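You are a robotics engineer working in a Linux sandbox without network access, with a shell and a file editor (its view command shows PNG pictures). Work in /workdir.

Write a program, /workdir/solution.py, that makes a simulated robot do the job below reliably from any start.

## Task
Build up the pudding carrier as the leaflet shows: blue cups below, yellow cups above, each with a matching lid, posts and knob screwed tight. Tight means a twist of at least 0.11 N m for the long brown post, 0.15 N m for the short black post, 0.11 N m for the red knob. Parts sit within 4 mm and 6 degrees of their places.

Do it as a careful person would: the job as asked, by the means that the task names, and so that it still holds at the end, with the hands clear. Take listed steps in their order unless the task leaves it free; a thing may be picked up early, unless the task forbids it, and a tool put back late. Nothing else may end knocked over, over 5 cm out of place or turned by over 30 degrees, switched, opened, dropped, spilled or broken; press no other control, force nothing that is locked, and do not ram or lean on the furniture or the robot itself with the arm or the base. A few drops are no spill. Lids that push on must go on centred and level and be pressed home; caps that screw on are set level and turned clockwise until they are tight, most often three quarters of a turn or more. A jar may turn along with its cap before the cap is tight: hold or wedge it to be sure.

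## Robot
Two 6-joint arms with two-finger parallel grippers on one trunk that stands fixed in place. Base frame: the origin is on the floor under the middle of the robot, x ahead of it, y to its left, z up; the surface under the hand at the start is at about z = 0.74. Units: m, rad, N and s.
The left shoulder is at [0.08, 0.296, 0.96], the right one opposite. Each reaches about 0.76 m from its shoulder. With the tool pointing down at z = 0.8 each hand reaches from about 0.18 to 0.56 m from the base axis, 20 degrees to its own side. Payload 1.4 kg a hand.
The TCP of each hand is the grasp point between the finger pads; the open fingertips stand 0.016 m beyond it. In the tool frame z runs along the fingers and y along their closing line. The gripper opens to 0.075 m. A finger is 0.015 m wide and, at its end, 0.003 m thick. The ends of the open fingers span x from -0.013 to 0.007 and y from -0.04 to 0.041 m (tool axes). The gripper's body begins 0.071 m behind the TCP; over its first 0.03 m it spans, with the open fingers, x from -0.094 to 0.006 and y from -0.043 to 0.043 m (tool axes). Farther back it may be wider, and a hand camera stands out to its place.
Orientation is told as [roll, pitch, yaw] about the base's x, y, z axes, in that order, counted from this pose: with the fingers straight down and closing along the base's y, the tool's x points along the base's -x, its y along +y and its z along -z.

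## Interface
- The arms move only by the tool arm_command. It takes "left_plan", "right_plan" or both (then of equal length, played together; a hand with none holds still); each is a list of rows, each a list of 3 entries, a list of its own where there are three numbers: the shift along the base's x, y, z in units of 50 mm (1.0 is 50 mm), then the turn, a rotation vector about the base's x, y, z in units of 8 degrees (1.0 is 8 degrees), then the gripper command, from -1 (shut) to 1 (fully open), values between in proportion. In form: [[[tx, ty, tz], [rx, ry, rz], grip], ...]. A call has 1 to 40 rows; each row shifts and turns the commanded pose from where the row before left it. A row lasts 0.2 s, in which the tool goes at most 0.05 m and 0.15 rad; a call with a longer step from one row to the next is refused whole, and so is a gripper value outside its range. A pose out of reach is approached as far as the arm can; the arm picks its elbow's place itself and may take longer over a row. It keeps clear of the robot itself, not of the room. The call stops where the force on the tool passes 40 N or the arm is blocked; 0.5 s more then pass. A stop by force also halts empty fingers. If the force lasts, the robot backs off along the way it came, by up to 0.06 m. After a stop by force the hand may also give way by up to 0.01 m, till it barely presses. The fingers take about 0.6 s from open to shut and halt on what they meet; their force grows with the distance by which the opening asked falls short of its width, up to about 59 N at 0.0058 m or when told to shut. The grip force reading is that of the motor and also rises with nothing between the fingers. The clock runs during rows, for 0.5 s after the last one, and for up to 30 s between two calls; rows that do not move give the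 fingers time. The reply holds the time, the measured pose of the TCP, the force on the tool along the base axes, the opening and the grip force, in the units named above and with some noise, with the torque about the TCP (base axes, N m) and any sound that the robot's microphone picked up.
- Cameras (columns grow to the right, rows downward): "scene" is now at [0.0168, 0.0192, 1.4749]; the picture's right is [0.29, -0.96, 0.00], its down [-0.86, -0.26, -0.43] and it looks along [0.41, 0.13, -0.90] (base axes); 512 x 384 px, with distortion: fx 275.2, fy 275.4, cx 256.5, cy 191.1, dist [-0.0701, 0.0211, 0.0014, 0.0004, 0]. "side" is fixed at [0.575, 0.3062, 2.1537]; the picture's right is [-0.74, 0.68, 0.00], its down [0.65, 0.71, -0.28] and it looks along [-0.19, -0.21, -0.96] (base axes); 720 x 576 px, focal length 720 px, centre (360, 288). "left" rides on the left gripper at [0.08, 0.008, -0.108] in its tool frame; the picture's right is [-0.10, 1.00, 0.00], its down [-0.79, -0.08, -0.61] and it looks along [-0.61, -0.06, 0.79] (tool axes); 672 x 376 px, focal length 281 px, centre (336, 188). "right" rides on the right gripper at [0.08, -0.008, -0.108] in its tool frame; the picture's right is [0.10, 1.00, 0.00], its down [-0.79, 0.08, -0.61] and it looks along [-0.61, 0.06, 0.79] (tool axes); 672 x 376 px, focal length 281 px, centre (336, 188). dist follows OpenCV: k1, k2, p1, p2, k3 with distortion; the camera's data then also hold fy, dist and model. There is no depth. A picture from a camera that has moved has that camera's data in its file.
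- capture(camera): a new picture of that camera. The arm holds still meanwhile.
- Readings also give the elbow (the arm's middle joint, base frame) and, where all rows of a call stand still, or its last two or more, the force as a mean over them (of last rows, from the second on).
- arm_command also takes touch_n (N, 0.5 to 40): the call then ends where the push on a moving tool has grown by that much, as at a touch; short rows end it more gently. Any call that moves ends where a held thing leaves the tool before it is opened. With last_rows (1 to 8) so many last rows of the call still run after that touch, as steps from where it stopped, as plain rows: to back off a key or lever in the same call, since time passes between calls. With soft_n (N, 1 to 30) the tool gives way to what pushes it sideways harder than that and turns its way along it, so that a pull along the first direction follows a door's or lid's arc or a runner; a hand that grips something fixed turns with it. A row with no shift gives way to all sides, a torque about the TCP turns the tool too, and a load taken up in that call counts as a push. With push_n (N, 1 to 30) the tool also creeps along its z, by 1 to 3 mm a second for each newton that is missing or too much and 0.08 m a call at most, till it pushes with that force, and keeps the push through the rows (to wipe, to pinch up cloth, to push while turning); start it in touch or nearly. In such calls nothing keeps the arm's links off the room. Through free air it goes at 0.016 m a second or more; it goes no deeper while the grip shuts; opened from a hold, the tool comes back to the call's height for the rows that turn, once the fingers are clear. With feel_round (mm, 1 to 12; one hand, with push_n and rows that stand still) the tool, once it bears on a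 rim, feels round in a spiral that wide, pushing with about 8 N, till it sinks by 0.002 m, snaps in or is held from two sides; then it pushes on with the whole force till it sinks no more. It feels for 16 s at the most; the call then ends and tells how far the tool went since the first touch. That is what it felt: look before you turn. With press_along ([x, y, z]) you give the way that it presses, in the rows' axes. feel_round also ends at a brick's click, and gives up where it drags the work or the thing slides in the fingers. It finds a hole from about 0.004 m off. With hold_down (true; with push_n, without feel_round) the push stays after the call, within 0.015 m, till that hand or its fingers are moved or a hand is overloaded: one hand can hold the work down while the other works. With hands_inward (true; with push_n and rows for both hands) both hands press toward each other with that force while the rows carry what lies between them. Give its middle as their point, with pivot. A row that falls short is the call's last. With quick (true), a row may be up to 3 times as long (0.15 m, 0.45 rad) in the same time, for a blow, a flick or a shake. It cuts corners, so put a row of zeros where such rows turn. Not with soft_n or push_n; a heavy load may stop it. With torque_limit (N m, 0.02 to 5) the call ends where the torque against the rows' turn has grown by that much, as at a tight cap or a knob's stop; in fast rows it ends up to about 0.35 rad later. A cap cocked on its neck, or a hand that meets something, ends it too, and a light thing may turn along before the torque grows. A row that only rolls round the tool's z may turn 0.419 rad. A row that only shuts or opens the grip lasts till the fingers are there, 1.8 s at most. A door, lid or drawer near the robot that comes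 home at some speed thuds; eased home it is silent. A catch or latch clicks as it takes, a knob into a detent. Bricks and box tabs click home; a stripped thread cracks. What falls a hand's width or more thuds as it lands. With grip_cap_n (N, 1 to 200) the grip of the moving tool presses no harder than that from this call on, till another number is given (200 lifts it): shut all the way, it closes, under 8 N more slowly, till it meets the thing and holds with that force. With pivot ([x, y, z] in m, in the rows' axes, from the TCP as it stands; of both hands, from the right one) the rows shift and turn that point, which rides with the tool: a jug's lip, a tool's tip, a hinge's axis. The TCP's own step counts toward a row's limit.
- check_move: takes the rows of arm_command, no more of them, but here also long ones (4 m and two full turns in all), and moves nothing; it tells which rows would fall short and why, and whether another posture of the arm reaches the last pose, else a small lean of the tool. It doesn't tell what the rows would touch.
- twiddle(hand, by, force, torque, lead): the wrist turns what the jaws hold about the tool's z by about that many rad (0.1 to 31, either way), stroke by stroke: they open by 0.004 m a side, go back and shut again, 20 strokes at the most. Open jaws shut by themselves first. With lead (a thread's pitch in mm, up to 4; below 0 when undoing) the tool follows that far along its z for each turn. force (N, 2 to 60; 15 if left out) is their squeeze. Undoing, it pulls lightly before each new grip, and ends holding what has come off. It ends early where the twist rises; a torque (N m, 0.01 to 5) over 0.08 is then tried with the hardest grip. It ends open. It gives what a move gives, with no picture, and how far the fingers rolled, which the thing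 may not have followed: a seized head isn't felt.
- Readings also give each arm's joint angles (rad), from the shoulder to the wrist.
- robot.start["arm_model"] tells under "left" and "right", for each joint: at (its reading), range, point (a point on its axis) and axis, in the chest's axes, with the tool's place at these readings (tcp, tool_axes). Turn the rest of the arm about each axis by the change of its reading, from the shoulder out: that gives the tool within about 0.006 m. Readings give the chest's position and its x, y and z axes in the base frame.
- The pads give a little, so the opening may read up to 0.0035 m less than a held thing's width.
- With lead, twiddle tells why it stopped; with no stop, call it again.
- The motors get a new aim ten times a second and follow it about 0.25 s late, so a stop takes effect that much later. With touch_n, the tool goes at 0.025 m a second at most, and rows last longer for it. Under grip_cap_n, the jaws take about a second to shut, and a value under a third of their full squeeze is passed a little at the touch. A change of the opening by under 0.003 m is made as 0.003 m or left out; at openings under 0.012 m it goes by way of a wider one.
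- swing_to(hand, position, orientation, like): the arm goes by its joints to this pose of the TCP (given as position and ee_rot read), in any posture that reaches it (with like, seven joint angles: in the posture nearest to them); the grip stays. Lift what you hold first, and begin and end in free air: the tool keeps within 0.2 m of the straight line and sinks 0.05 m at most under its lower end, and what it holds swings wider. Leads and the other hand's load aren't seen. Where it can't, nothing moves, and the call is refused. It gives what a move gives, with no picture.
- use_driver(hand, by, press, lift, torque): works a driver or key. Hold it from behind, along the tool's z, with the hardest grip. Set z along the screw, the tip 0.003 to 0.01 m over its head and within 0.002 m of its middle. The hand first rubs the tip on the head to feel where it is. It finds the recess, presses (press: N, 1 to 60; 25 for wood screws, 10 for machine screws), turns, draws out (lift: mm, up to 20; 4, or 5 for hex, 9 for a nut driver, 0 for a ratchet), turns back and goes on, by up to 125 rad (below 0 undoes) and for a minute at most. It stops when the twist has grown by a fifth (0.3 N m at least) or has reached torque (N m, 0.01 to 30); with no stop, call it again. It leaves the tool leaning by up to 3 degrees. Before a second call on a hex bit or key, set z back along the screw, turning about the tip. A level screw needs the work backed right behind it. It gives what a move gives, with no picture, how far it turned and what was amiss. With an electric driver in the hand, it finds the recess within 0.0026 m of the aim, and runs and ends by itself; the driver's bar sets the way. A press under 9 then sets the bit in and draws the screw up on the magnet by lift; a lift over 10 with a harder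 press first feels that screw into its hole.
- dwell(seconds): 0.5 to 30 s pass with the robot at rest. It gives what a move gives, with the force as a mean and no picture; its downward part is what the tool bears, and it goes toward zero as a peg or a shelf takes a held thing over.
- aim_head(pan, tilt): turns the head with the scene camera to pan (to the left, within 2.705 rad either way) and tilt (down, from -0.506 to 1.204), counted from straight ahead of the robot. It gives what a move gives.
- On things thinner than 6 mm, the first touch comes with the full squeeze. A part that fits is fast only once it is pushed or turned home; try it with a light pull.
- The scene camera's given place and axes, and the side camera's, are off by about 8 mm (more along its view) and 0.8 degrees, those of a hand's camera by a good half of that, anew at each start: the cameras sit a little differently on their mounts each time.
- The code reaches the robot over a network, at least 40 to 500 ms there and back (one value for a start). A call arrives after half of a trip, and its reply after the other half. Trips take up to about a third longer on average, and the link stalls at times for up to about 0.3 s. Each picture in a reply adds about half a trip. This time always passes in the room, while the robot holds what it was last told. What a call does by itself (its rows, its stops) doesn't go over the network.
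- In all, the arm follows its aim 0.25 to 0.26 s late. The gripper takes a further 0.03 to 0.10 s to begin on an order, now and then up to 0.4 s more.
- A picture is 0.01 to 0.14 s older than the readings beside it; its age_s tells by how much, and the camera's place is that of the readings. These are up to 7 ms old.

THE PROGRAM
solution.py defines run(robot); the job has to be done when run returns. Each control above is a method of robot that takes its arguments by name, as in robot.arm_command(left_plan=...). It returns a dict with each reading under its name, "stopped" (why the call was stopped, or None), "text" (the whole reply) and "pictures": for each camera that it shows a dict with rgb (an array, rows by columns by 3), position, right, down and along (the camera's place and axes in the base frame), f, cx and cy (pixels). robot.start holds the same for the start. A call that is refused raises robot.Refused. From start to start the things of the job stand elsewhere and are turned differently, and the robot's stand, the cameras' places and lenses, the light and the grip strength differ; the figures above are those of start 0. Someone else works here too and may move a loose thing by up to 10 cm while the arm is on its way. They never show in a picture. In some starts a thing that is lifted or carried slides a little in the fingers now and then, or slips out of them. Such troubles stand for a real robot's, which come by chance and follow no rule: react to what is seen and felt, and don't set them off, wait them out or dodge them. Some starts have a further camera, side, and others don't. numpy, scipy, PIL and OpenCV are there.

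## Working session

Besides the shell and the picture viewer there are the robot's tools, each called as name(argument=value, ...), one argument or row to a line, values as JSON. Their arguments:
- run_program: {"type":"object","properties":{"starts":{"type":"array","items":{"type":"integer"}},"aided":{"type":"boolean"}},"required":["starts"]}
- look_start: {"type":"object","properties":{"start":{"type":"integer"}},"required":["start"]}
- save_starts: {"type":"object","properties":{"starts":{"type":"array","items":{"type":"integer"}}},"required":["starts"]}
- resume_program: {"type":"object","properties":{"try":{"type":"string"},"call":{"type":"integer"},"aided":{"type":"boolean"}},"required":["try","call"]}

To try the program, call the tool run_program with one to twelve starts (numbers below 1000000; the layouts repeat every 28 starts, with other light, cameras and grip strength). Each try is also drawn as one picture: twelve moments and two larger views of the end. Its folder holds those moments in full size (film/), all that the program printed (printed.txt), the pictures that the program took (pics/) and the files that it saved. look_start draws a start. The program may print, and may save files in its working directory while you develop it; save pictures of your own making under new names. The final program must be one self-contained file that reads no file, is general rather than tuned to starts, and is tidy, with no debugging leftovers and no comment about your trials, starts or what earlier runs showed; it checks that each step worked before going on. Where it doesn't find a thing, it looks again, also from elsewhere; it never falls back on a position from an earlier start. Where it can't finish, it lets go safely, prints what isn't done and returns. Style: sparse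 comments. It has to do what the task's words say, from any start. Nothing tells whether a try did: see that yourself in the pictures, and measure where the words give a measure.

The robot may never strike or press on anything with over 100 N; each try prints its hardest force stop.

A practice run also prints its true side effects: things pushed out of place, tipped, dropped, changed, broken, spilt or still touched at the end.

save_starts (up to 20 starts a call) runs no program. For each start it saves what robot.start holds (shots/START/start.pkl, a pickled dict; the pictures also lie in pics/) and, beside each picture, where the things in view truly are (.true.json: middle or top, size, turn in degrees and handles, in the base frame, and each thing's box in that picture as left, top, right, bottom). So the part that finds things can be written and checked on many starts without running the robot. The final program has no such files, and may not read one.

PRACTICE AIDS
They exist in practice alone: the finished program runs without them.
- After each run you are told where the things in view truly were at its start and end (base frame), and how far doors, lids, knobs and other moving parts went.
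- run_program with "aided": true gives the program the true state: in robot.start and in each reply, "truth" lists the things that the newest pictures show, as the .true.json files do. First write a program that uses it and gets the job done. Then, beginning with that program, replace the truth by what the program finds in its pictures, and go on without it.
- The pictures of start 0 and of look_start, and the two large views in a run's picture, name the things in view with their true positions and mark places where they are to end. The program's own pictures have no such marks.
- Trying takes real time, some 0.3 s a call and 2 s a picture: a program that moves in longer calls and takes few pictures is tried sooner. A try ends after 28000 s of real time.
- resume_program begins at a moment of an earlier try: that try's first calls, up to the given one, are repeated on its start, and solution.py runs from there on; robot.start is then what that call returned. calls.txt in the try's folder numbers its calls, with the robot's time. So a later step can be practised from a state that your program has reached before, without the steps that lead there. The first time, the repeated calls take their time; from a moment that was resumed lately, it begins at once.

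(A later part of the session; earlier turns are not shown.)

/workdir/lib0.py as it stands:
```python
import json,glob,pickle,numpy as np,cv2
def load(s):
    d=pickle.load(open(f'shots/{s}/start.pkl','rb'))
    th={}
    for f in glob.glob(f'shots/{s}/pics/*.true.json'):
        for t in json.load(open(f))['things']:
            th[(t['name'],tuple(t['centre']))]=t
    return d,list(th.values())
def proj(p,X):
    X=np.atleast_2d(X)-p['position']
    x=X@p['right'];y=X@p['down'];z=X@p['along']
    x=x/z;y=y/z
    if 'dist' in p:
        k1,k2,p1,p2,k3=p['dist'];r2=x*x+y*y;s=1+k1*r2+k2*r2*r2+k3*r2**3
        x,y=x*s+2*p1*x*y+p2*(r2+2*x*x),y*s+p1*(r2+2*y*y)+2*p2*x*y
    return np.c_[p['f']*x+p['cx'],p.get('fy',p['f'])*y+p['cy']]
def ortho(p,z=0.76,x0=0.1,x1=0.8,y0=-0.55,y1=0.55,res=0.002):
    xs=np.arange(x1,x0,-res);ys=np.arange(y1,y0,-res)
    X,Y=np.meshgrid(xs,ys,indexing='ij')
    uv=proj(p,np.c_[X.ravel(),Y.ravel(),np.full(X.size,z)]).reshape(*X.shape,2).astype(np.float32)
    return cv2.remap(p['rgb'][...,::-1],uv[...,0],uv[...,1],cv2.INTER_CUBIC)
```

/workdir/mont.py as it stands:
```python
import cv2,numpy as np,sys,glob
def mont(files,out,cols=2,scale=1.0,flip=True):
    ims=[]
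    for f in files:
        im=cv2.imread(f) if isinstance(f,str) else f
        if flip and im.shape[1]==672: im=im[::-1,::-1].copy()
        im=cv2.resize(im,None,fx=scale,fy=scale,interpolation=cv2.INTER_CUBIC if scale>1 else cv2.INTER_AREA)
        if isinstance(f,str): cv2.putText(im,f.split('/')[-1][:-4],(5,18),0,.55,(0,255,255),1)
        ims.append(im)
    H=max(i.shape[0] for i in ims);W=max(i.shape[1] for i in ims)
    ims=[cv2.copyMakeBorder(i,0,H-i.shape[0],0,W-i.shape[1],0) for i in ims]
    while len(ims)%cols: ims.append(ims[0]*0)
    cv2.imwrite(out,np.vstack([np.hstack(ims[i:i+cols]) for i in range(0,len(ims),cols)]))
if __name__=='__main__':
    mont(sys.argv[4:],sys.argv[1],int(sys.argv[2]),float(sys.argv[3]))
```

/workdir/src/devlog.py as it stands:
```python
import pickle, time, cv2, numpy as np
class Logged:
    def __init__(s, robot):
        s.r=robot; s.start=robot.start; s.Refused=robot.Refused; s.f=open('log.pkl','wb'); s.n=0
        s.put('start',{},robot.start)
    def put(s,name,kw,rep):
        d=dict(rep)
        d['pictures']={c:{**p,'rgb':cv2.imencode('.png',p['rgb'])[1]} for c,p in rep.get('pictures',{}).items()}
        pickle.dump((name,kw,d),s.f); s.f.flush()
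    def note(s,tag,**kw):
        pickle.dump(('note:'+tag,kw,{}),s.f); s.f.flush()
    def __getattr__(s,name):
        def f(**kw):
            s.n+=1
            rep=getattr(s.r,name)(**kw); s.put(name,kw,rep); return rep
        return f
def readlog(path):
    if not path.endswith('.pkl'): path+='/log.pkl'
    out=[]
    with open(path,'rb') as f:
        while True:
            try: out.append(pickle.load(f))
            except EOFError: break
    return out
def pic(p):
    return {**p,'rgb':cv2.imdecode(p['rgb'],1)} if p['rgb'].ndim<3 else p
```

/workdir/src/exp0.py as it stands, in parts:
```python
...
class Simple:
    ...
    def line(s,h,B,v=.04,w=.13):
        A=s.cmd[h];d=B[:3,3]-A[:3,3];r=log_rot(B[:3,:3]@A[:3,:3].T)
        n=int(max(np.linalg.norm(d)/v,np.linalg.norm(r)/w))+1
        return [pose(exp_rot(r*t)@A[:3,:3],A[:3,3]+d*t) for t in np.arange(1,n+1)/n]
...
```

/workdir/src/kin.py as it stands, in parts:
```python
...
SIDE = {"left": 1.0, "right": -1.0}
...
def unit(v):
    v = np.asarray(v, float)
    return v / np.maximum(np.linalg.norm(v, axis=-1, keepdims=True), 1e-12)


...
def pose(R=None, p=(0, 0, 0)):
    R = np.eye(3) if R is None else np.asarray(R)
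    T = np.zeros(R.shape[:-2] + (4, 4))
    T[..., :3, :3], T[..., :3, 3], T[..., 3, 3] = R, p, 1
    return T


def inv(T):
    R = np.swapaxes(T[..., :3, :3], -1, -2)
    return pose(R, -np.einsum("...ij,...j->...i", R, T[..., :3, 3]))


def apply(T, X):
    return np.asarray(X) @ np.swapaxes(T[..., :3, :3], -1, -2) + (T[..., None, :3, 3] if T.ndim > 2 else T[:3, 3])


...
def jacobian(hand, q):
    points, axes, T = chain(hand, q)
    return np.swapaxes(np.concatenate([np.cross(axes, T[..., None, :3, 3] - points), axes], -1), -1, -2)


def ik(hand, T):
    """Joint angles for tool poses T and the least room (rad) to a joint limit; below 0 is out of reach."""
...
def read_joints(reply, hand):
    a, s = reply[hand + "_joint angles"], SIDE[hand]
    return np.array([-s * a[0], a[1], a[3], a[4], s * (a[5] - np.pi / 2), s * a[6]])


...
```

```bash
cd /workdir; ls -la --time-style=full-iso runs/006_start*/{solution.py,log.pkl}; cat > t_fr.py <<'E'
import sys; sys.path.insert(0,'src')
from kin import *; from devlog import *
np.set_printoptions(precision=1,suppress=True,linewidth=170)
for run in ('runs/006_start0','runs/006_start2'):
  L=readlog(run)
  for h in SIDE:
    E=[];TA=[];D=[];prev=None
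    for i,(n,kw,r) in enumerate(L):
        if n=='note:cmd' and kw['hand']==h:
            rep=L[i-1][2]; qc=ik(h,kw['T'])[0]; q=read_joints(rep,h)
            tau=jacobian(h,q).T@np.r_[rep[h+'_force'],rep[h+'_torque']]
            if prev is not None: E.append(qc-q);TA.append(tau);D.append(qc-prev)
            prev=qc
    E=np.array(E);TA=np.array(TA);D=np.array(D)
    print(run,h)
    for j in range(6):
        big=np.abs(D[:,j])>.1
        A=np.c_[E[:,j],np.ones(len(E))];k=np.linalg.lstsq(A,TA[:,j],rcond=None)[0]
        print(j,'k %.1f c %.2f res %.3f'%(k[0],k[1],np.std(TA[:,j]-A@k)),'err mrad fwd',np.percentile(1000*E[big&(D[:,j]>0),j],[10,50,90]),'back',np.percentile(1000*E[big&(D[:,j]<0),j],[10,50,90]))
    if h=='left' and run[-1]=='0':
        for e,t,d in list(zip(E,TA,D))[:18]: print(d*1000,e*1000,t*10)
E
python3 t_fr.py
```

```text
-rw-r--r-- 1 agent agent 39713630 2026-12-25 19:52:42.437906582 +0000 runs/006_start0/log.pkl
-rw-r--r-- 1 agent agent     1761 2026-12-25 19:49:03.117199958 +0000 runs/006_start0/solution.py
-rw-r--r-- 1 agent agent 40485092 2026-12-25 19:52:45.229906669 +0000 runs/006_start2/log.pkl
-rw-r--r-- 1 agent agent     1761 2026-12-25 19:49:02.400845956 +0000 runs/006_start2/solution.py
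runs/006_start0 left
0 k -25.7 c -0.05 res 0.269 err mrad fwd [0.2 2.4 6.5] back [-5.6 -4.2 -1.7]
1 k 13.7 c 0.12 res 0.354 err mrad fwd [ 1.8  8.9 13.8] back [-15.5 -10.8  -3.7]
2 k -62.5 c 0.26 res 0.790 err mrad fwd [ 4.   7.2 14.7] back [-12.8  -5.8   1. ]
3 k 21.5 c 0.15 res 0.654 err mrad fwd [-1.3  3.2  7.6] back [-8.8 -4.2  2.1]
4 k 1.2 c -0.02 res 0.103 err mrad fwd [ 2.4  5.6 10.2] back [-9.3 -5.7 -3.2]
5 k -10.7 c -0.01 res 0.099 err mrad fwd [-0.6  2.4  5.7] back [-8.6 -6.1 -1.8]
[-1464.     52.7   418.1  -758.4   911.2  1481.2] [-4.3  2.4 13.3 -6.7 11.   0.6] [-0.5 -3.8 -0.9  1.3  0.7 -0.7]
[  931.9   414.4  -762.6   714.9 -1194.5 -2982.6] [ 4.5  8.9 -6.4  3.2 -5.5 -5. ] [-2.8  3.8 10.2  7.4 -0.6  1.2]
[-200.7 -138.2   38.3  -32.3   58.1 2660.4] [ -4.2 -10.3   0.9  -0.1   5.6   2.4] [  7.4  -3.7 -11.5  -8.2   1.5   0.6]
[  343.6   314.9  -323.5   222.5  -496.4 -2421.7] [ 2.4 10.6 -4.6  3.4 -9.8 -8.4] [-9.1  4.9 12.3  9.4 -0.2  1.5]
[-273.6  -47.2   11.8 -209.6  236.6  650.5] [ -4.2  -4.6 -15.8   7.8   6.8   5.1] [  4.3  -6.9 -18.6 -15.2  -0.   -3.1]
[ -57.2 -448.2  988.2 -737.   131.4 2880.8] [-2.4 -7.8  5.4 -8.2  2.2  5.9] [ 4.9 -2.3 -9.5 -5.4  1.3  1.3]
[ 9.4  1.  -5.2  7.6 -2.6 -9.7] [ 2.  -6.8  0.2 -0.6 -0.4 -1.8] [ 2.6  4.   1.7 -0.3  1.9  0.5]
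[-2.7 -7.1 -5.7 11.9  0.7  2.7] [  3.3 -10.9  -5.5   1.3   0.3   1. ] [-0.7  8.4  8.3  2.3  1.7 -0.4]
[  -11.1    42.8  -309.2   402.2   -78.  -3223.2] [-2.8  5.9 -5.7  1.5 -5.7 -2.2] [-1.3  5.1 12.3  7.7 -0.1  1.6]
[-344.8  277.5 -423.1  265.7  666.3  298.2] [-1.6  7.3 -0.8 -1.8  5.6  4. ] [ 3.8  4.  12.1  8.5 -0.5  1.6]
[-144.6 -287.2  675.9 -778.1  333.6 1825.7] [ -2.1 -10.8   6.1  -9.9   4.1   4.7] [ 0.2  0.3 -6.6 -4.7 -0.2  0.2]
[  167.6   121.   -802.3   919.   -509.4 -1487.5] [  1.5  14.2 -17.2   8.1  -0.3  -4.9] [ 0.3  5.5 15.  10.9 -0.5  1.4]
[ 191.4  200.4   83.1   59.5  113.4 2301. ] [ 6.9 12.6 -1.1  1.5  4.1  1.1] [-0.7  0.3  4.2  3.9 -0.2 -1.1]
[ -324.7  -707.7  1190.8 -1251.5   200.4 -1421.4] [-5.8 -1.1  4.7 -5.   7.5 -1.3] [  0.1  -3.4 -10.4  -6.   -0.2   0.3]
[-14.8   5.4 -21.5  20.9   8.3  13.1] [ -6.6   4.3 -11.8   4.9   6.8   6.8] [ 3.1  3.9  9.   4.6  1.3 -0.7]
[  6.6   5.8  11.  -19.   -3.7  -5.9] [-2.  10.1 -0.8 -0.1  3.1  1. ] [ 0.8 -2.7  1.3  2.2  0.9 -0.3]
[  222.1   476.9  -698.1   492.7  -470.9 -1072.5] [ 2.  13.  -8.9  2.6 -2.8 -7.5] [-4.7  2.6 12.5  8.9 -1.6  1.6]
[-227.1  -53.1 -334.8  613.2  378.9 -330.6] [ -5.   -7.1 -12.7   6.8   9.1  -6.1] [ 0.9  2.6  3.1  0.8 -1.1  0.6]
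runs/006_start0 right
0 k -49.8 c -0.04 res 0.305 err mrad fwd [-0.1  1.9  3.8] back [-5.8 -3.5 -1.3]
1 k 27.9 c 0.10 res 0.428 err mrad fwd [ 8.5 14.8 20.6] back [-14.5 -10.8  -8.1]
2 k -60.0 c -0.33 res 0.971 err mrad fwd [-6.2 -0.3  6.2] back [-31.9 -13.5  -3.5]
3 k 20.7 c 0.03 res 0.977 err mrad fwd [-0.3  7.6 17.1] back [-3.2  6.1 10.1]
4 k 2.4 c 0.04 res 0.095 err mrad fwd [ 3.8  6.7 10.3] back [-8.2 -5.9 -3. ]
5 k -9.8 c 0.02 res 0.141 err mrad fwd [1.1 4.  8.2] back [-7.  -4.6 -3. ]
runs/006_start2 left
0 k -43.0 c 0.02 res 0.404 err mrad fwd [0.8 4.4 5.1] back [-5.2 -3.7 -0.7]
1 k 30.8 c 0.23 res 0.486 err mrad fwd [ 6.  12.6 20.5] back [-19.1 -14.1  -6.4]
2 k -69.3 c -0.18 res 1.025 err mrad fwd [-3.6  2.5 15.5] back [-24.9  -9.8  -0.5]
3 k 37.2 c -0.04 res 0.958 err mrad fwd [ 2.1 11.  19.4] back [-14.8  -4.9  -1.3]
4 k 0.8 c 0.00 res 0.118 err mrad fwd [0.1 4.8 8.5] back [-8.6 -7.2 -4.5]
5 k -10.6 c -0.00 res 0.127 err mrad fwd [1.5 3.1 7.1] back [-9.4 -6.3 -2.9]
runs/006_start2 right
0 k -30.1 c 0.03 res 0.315 err mrad fwd [1.7 3.4 5.9] back [-4.4 -2.3  1.2]
1 k 30.0 c 0.08 res 0.330 err mrad fwd [ 6.6 10.9 15.7] back [-18.7 -14.1 -11.2]
2 k -88.2 c -0.12 res 0.909 err mrad fwd [ 1.9  8.5 15. ] back [-15.7  -6.8   3.1]
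3 k 37.3 c -0.12 res 0.958 err mrad fwd [-0.3  6.2 12.7] back [-9.6 -3.1 -0.5]
4 k -1.2 c 0.01 res 0.101 err mrad fwd [1.3 4.2 6.3] back [-9.2 -5.9 -1.6]
5 k -10.5 c 0.02 res 0.151 err mrad fwd [2.8 6.  8.8] back [-8.9 -5.5 -3.3]
```

```bash
cd /workdir; cat > crop.py <<'E'
import cv2,numpy as np
from mont import mont
def crop(f,x0,y0,w,h,s,gain=1.0):
    im=cv2.imread(f) if isinstance(f,str) else f
    if im.shape[1]==672: im=im[::-1,::-1]
    return np.clip(cv2.resize(im[y0:y0+h,x0:x0+w],None,fx=s,fy=s,interpolation=cv2.INTER_CUBIC)*gain,0,255).astype(np.uint8)
E
python3 -c "
from crop import *
P='runs/005_start0/pics/'
a=[crop(P+'028_left.png',130,150,240,200,3),crop(P+'015_right.png',300,190,240,186,3),crop(P+'031_left.png',200,256,240,120,3,1.4),crop(P+'017_right.png',210,150,240,180,3,1.8)]
mont(a,'v/a.png',2,1,False)
a=[crop(P+'015_right.png',0,150,110,70,6,1.4),crop(P+'036_left.png',290,230,110,70,6,1.6),crop(P+'028_left.png',0,100,160,130,4,1.6),crop(P+'017_right.png',10,140,110,90,6,1.2)]
mont(a,'v/b.png',2,1,False)
"
```

```text
(no output)
```

View /workdir/v/a.png

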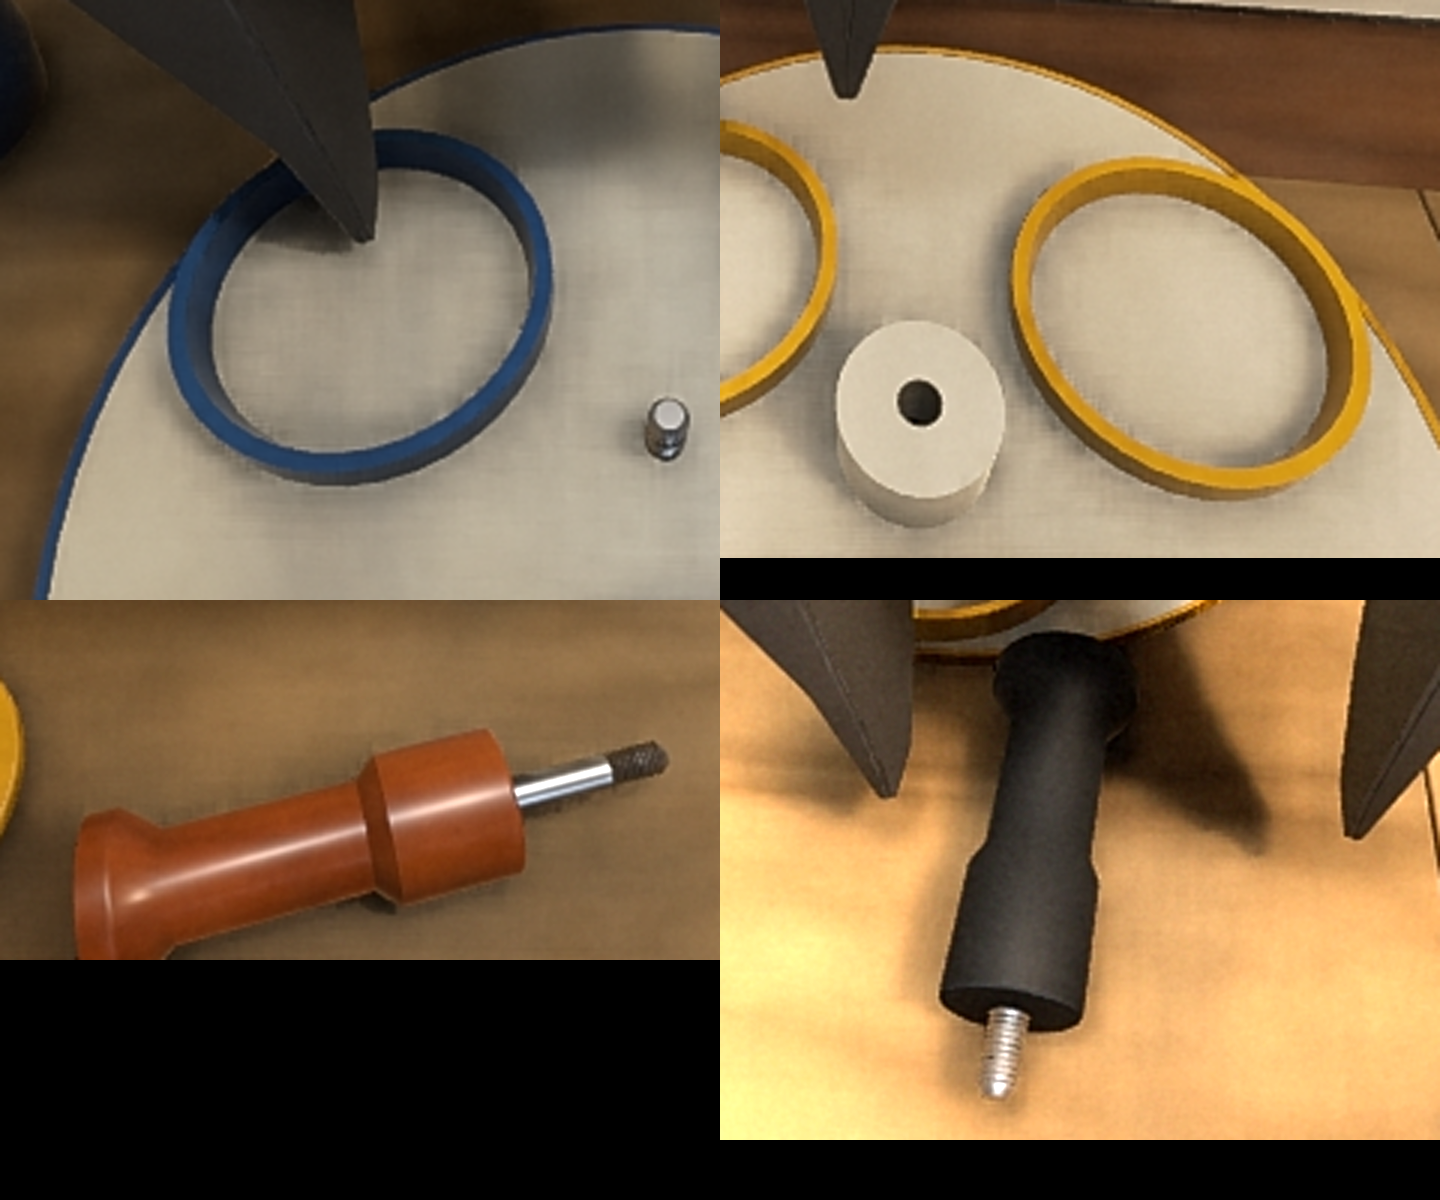

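View /workdir/v/b.png

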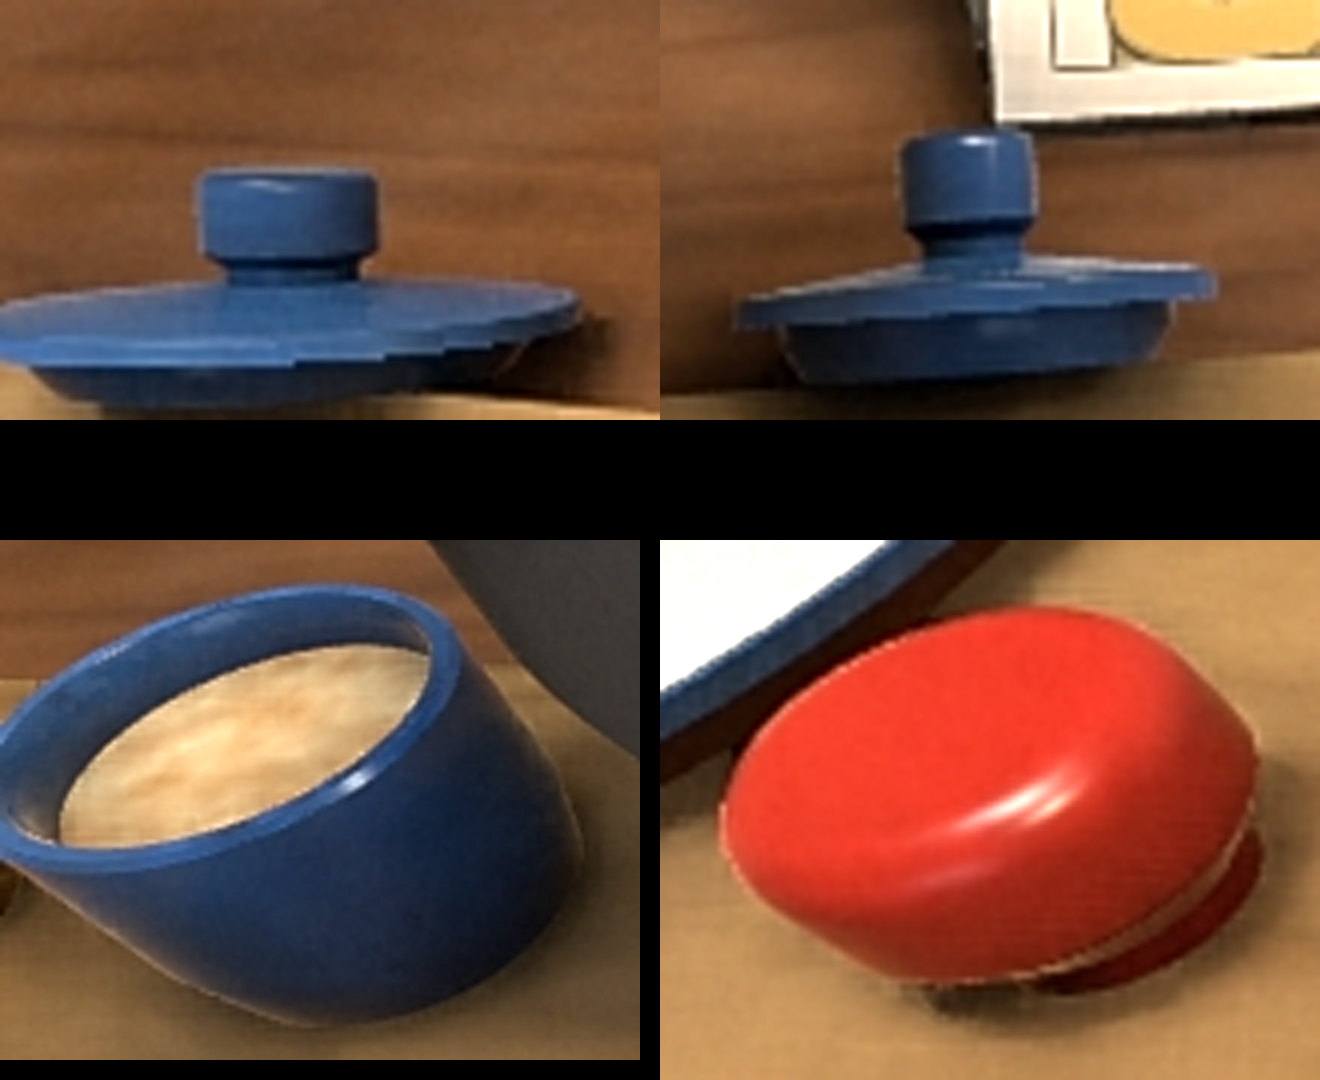

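```bash
cd /workdir; cat > src/geo.py <<'E'
from kin import *

NOTHING, BLUE, YELLOW, WHITE, PUDDING, BROWN, BLACK, RED, STEEL = range(9)


class Shape:
    """Turned bodies, each a centre and a profile of (r, z, paint) in mm that runs from below outward and up."""

    def __init__(self, *bodies):
        rows, self.corners = [], []
        for (x, y), profile in bodies:
            first = len(rows)
            for a, b in zip(profile, profile[1:]):
                rows.append([x, y, a[0], a[1], b[0], b[1], a[2]])
            self.corners += [(i - 1 if i > first else i, i, 0) for i in range(first, len(rows)) if rows[i][2] > 0]
            if rows[-1][4] > 0:
                self.corners.append((len(rows) - 1, len(rows) - 1, 1))
        rows = np.array(rows, float)
        self.centre, self.a, self.b = rows[:, :2] / 1000, rows[:, 2:4] / 1000, rows[:, 4:6] / 1000
        self.paint = rows[:, 6].astype(int)
        self.normal = unit((self.b - self.a)[:, ::-1] * [1, -1])
        self.low, self.high = min(self.a[:, 1].min(), self.b[:, 1].min()), max(self.a[:, 1].max(), self.b[:, 1].max())
        self.radius = (np.linalg.norm(self.centre, axis=1) + np.maximum(self.a[:, 0], self.b[:, 0])).max()
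        self.middle = np.array([0, 0, (self.low + self.high) / 2])
        self.reach = np.hypot(self.radius, (self.high - self.low) / 2)

    def cast(self, eye, rays):
        """Depth and paint of the first hit of each ray, in the shape's own frame."""
        ox, oy = (eye[:2] - self.centre).T
        dx, dy, dz = rays[:, :1], rays[:, 1:2], rays[:, 2:]
        nr, nz = self.normal.T
        k0 = nr * self.a[:, 0] + nz * (self.a[:, 1] - eye[2])
        k1 = -nz * dz
        A = nr ** 2 * (dx * dx + dy * dy) - k1 * k1
        B = nr ** 2 * (ox * dx + oy * dy) - k0 * k1
        C = nr ** 2 * (ox * ox + oy * oy) - k0 * k0
        with np.errstate(all="ignore"):
            t = np.where(nr == 0, -k0 / k1, (-B - np.sign(nr) * np.sqrt(B * B - A * C)) / A)
            r, z = np.hypot(ox + t * dx, oy + t * dy) - self.a[:, 0], eye[2] + t * dz - self.a[:, 1]
            run = self.b - self.a
            along = (r * run[:, 0] + z * run[:, 1]) / (run ** 2).sum(1)
            t = np.where((t > 0) & (along >= 0) & (along <= 1) & (np.abs(r * nr + z * nz) < 1e-5), t, np.inf)
        first = t.argmin(1)
        depth = t[np.arange(len(t)), first]
        return depth, np.where(np.isfinite(depth), self.paint[first], NOTHING)

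    def contours(self, eye, step):
        """Points and tangents on the outline and on the borders between paints, as seen from eye."""
        e = eye[:2] - self.centre
        rho, toward = np.linalg.norm(e, axis=1) + 1e-9, np.arctan2(e[:, 1], e[:, 0])
        nr, nz = self.normal.T
        lean = nz * (eye[2] - self.a[:, 1]) - nr * self.a[:, 0]
        out = []
        for i, j, end in self.corners:
            r, z = (self.b if end else self.a)[j]
            n = int(np.clip(2 * np.pi * r / step, 12, 150))
            t = np.arange(n) * 2 * np.pi / n
            near, far = (nr[k] * rho[k] * np.cos(t) + lean[k] > 0 for k in (i, j))
            keep = near | far if i == j or self.paint[i] != self.paint[j] else near != far
            t = t[keep] + toward[j]
            c, s = np.cos(t), np.sin(t)
            out.append(np.c_[self.centre[j, 0] + r * c, self.centre[j, 1] + r * s, z + 0 * c, -s, c, 0 * c, j + end + 0 * c, 0 * c])
        for j in np.flatnonzero(np.abs(lean) < np.abs(nr) * rho):
            run = self.b[j] - self.a[j]
            n = int(np.linalg.norm(run) / step + 0.7)
            along = (np.arange(n) + 0.5) / max(n, 1)
            r, z = (self.a[j] + along[:, None] * run).T
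            for side in (-1, 1):
                t = toward[j] + side * np.arccos(-lean[j] / (nr[j] * rho[j]))
                c, s = np.cos(t), np.sin(t)
                tangent = np.tile(unit([run[0] * c, run[0] * s, run[1]]), (n, 1))
                out.append(np.c_[self.centre[j, 0] + r * c, self.centre[j, 1] + r * s, z, tangent, j + along, 1 + 0 * r])
        out = np.concatenate(out)
        return out[:, :3], out[:, 3:6], out[:, 6], out[:, 7] > 0


class Lens:
    def __init__(self, picture):
        self.f = np.array([picture["f"], picture.get("fy", picture["f"])])
        self.c = np.array([picture["cx"], picture["cy"]]) - 0.5
        self.dist = np.array(picture.get("dist", np.zeros(5)), float)
        self.size = np.array(picture["rgb"].shape[1::-1])

    def warp(self, p):
        k1, k2, p1, p2, k3 = self.dist
        x, y = p[..., 0], p[..., 1]
        r2 = x * x + y * y
        s = 1 + r2 * (k1 + r2 * (k2 + r2 * k3))
        return np.stack([x * s + 2 * p1 * x * y + p2 * (r2 + 2 * x * x), y * s + p1 * (r2 + 2 * y * y) + 2 * p2 * x * y], -1)

    def pixels(self, X):
        p = X[..., :2] / np.maximum(X[..., 2:], 1e-3)
        return (self.warp(p) if self.dist.any() else p) * self.f + self.c

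    def rays(self, uv):
        p = seen = (np.asarray(uv, float) - self.c) / self.f
        for _ in range(6 if self.dist.any() else 0):
            p = p + seen - self.warp(p)
        return np.concatenate([p, np.ones_like(p[..., :1])], -1)

    def inside(self, uv, margin=3):
        return ((uv >= margin) & (uv <= self.size - 1 - margin)).all(-1)


def given_camera(picture):
    U, _, V = np.linalg.svd(np.c_[picture["right"], picture["down"], picture["along"]])
    return pose(U @ V, picture["position"])


def cast_all(items, rays):
    """Depth, paint and owner along camera rays; items are (shape, pose in the camera's frame)."""
    depth, paint, owner = np.full(len(rays), np.inf), np.zeros(len(rays), int), np.full(len(rays), -1)
    directions = unit(rays)
    for k, (shape, T) in enumerate(items):
        middle = apply(T, shape.middle)
        ahead = directions @ middle
        near = np.flatnonzero((middle @ middle - ahead ** 2 < shape.reach ** 2) & (ahead > 0))
        if len(near):
            d, p = shape.cast(-T[:3, :3].T @ T[:3, 3], rays[near] @ T[:3, :3])
            nearer = d < depth[near]
            near = near[nearer]
            depth[near], paint[near], owner[near] = d[nearer], p[nearer], k
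    return depth, paint, owner


def sample(image, uv):
    uv = np.asarray(uv, np.float32)
    flat = uv.reshape(-1, uv.shape[-2], 2) if uv.ndim > 2 else uv[None]
    out = cv2.remap(image, flat[..., 0], flat[..., 1], cv2.INTER_LINEAR, borderMode=cv2.BORDER_REPLICATE)
    return out.reshape(uv.shape[:-1] + image.shape[2:])
E
cat > t_shapes.py <<'E'
import sys; sys.path.insert(0,'src')
from geo import *
def plate(col,Rd=88,Rw=86.5,t=8,rc=54,ro=29,ri=26.5,h=5,centre=None,foot=None):
    b=[((0,0),[(0,0,col),(Rd,0,col),(Rd,t,col),(Rw,t,WHITE),(0,t,WHITE)])]
    for a in (180,60,-60):
        b.append(((rc*np.cos(np.radians(a)),rc*np.sin(np.radians(a))),[(ro,t,col),(ro,t+h,col),(ri,t+h,col),(ri,t,col)]))
    return Shape(*b)
E
cat > t_v1.py <<'E'
from t_shapes import *
from devlog import *
from mont import mont
L=readlog('runs/006_start0')
caps=[(kw['camera'],pic(r['pictures'][kw['camera']])) for n,kw,r in L if n=='capture']
S=plate(BLUE); W=pose(None,[.41,.105,.754])
ims=[]
for c,p in caps[:1]+caps[1:100:9]:
    lens=Lens(p);T=inv(given_camera(p))@W
    X,_,_,_=S.contours(inv(T)[:3,3],.003)
    im=p['rgb'][...,::-1].copy()
    for u in lens.pixels(apply(T,X)): cv2.circle(im,tuple(np.round(u).astype(int)),1,(0,255,0),-1)
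    ims.append(im)
mont(ims,'v/a.png',3,.72)
E
python3 t_v1.py
```

```text
(no output)
```

View /workdir/v/a.png

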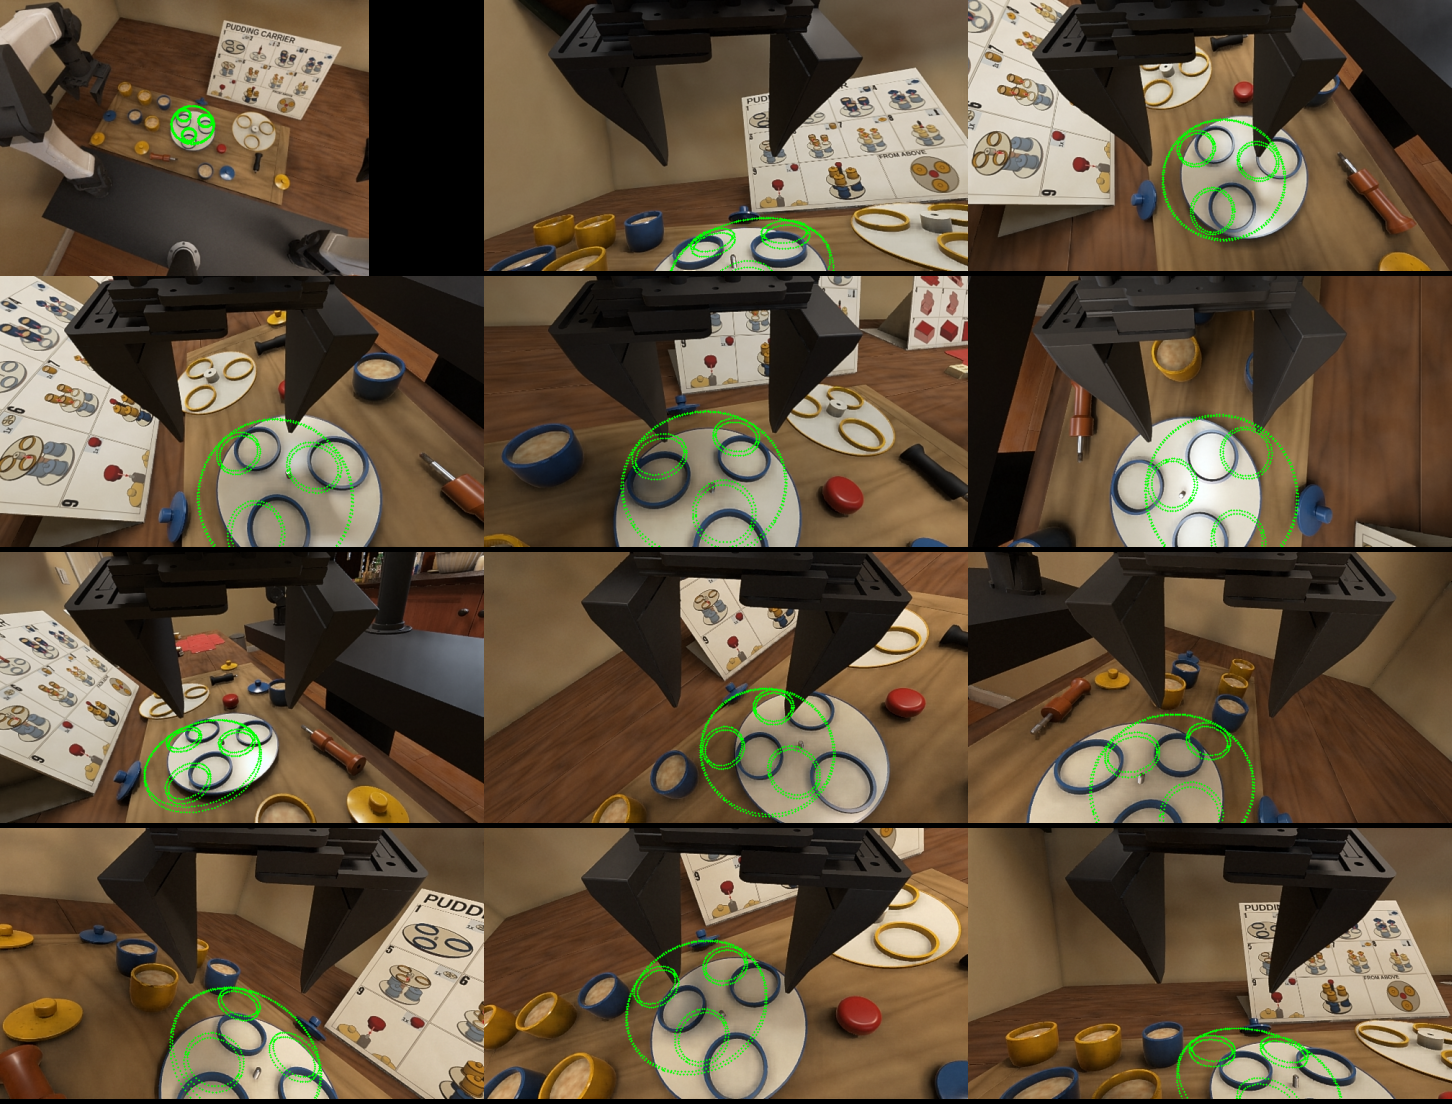

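```bash
cd /workdir; python3 -c "import matplotlib" ; python3 -c "import numba"; python3 -c "import sklearn"; python3 -c "import mujoco"; which gcc; cat > t_col.py <<'E'
from lib0 import *
col={'blue cup lid':(255,80,0),'yellow cup lid':(0,220,220),'long brown post':(0,100,200),'red knob':(0,0,255),'short black post':(255,0,255),'upper tier':(255,255,255),'blue pudding cup':(200,255,100)}
S={k:[] for k in list(col)+['board','table']}; col['board']=(0,160,0); col['table']=(90,90,90)
for s in range(32):
    d,th=load(s)
    for c in ('scene','side'):
        p=d['pictures'][c]; T=json.load(open(f'shots/{s}/pics/000_{c}.true.json'))['things']
        for t in T:
            if t['name'] not in S: continue
            l,tp,r,b=t['box']; 
            if min(r-l,b-tp)<8: continue
            x,y=(l+r)//2,(tp+b)//2
            if t['name']=='upper tier': x=int(x+(r-l)*.13)
            k=3 if 'lid' in t['name'] else 1
            S[t['name']].append(p['rgb'][y-k:y+k+1,x-k:x+k+1].reshape(-1,3))
        tier=[t for t in th if t['name']=='upper tier'][0]['centre']
        for n,off in (('board',[-.1,.1,0]),('table',[.17,.55,0])):
            x,y=proj(p,np.array(tier)+off)[0].astype(int); S[n].append(p['rgb'][y-2:y+3,x-2:x+3].reshape(-1,3))
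im=np.zeros((700,1400,3),np.uint8)
for k,v in S.items():
    v=np.concatenate(v).astype(float)+8; l=np.log(v)
    a=l[:,0]-l[:,1]; b=l[:,1]-l[:,2]
    for x,y,z in zip(a,b,v.max(1)):
        cv2.circle(im,(int(230+x*260),int(480-y*230)),1,col[k],-1)
        cv2.circle(im,(int(950+(x+y)*150),int(690-z*2.5)),1,col[k],-1)
for t in np.arange(-1,2.1,.5):
    cv2.line(im,(int(230+t*260),0),(int(230+t*260),700),(60,60,60));cv2.line(im,(0,int(480-t*230)),(700,int(480-t*230)),(60,60,60))
cv2.imwrite('v/a.png',im)
E
python3 t_col.py
```

```text
Traceback (most recent call last):
  File "<string>", line 1, in <module>
    import matplotlib
ModuleNotFoundError: No module named 'matplotlib'
Traceback (most recent call last):
  File "<string>", line 1, in <module>
    import numba
ModuleNotFoundError: No module named 'numba'
Traceback (most recent call last):
  File "<string>", line 1, in <module>
    import sklearn
ModuleNotFoundError: No module named 'sklearn'
which: no gcc in (/usr/local/sbin:/usr/local/bin:/usr/sbin:/usr/bin:/sbin:/bin)
Traceback (most recent call last):
  File "/workdir/t_col.py", line 10, in <module>
    l,tp,r,b=t['box'];
             ~^^^^^^^
KeyError: 'box'
```

View /workdir/v/a.png

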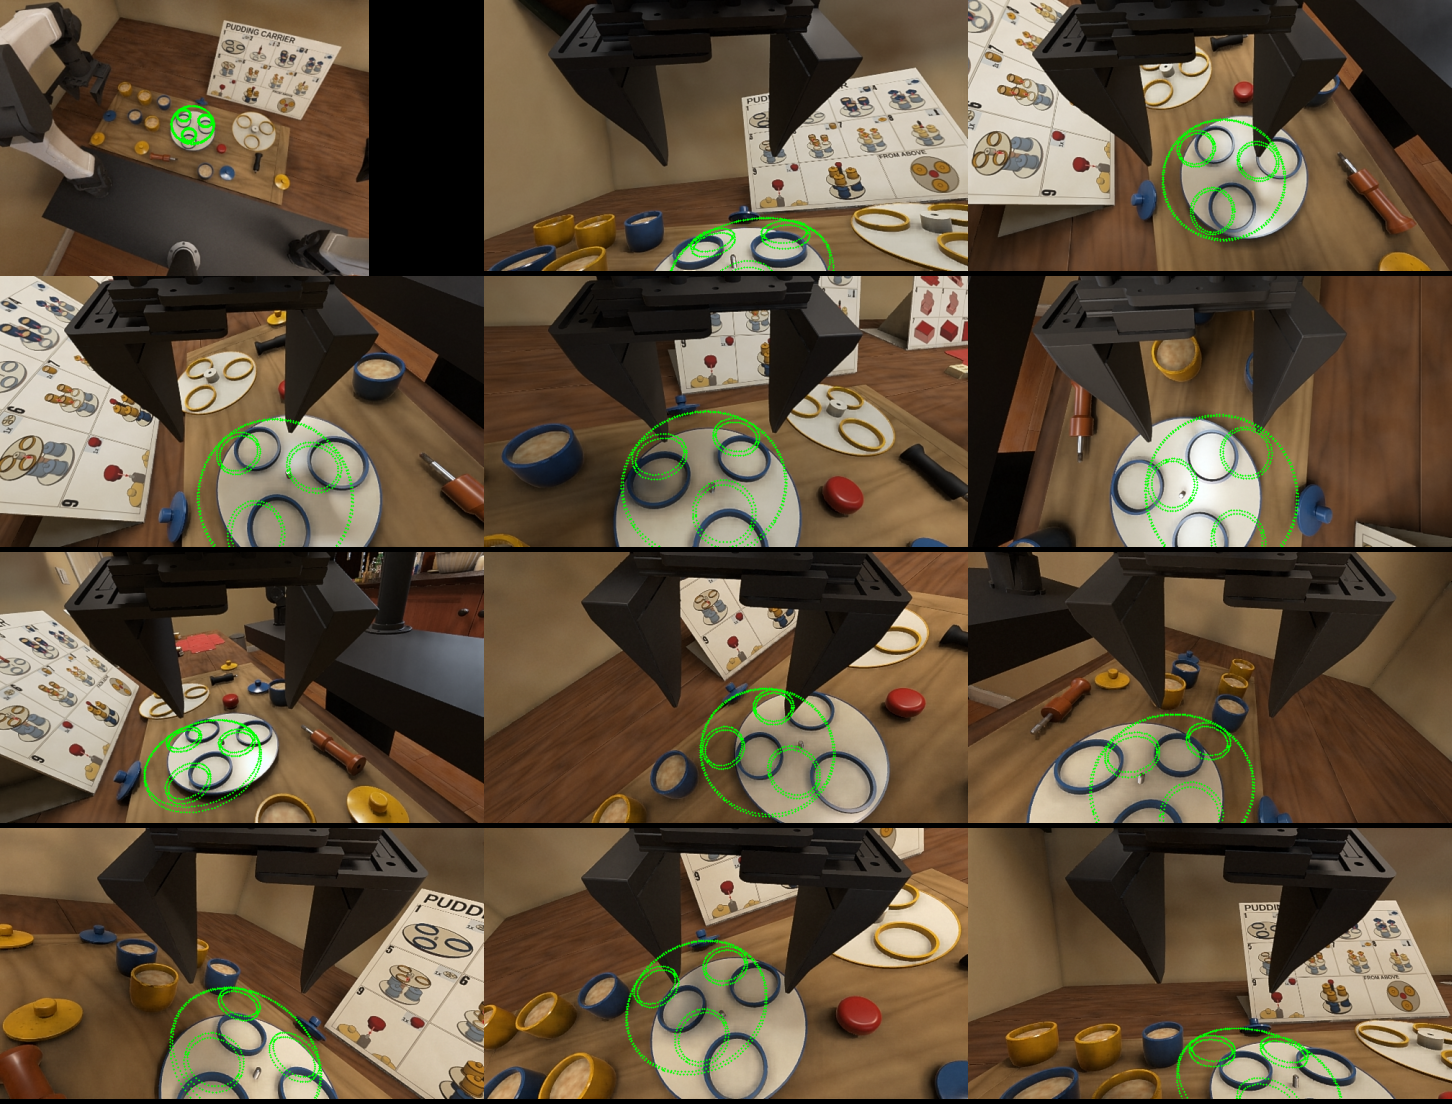

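```bash
cd /workdir; sed -i "s/if t\['name'\] not in S: continue/if t['name'] not in S or 'box' not in t: continue/" t_col.py; python3 t_col.py && echo ok
```

```text
ok
```

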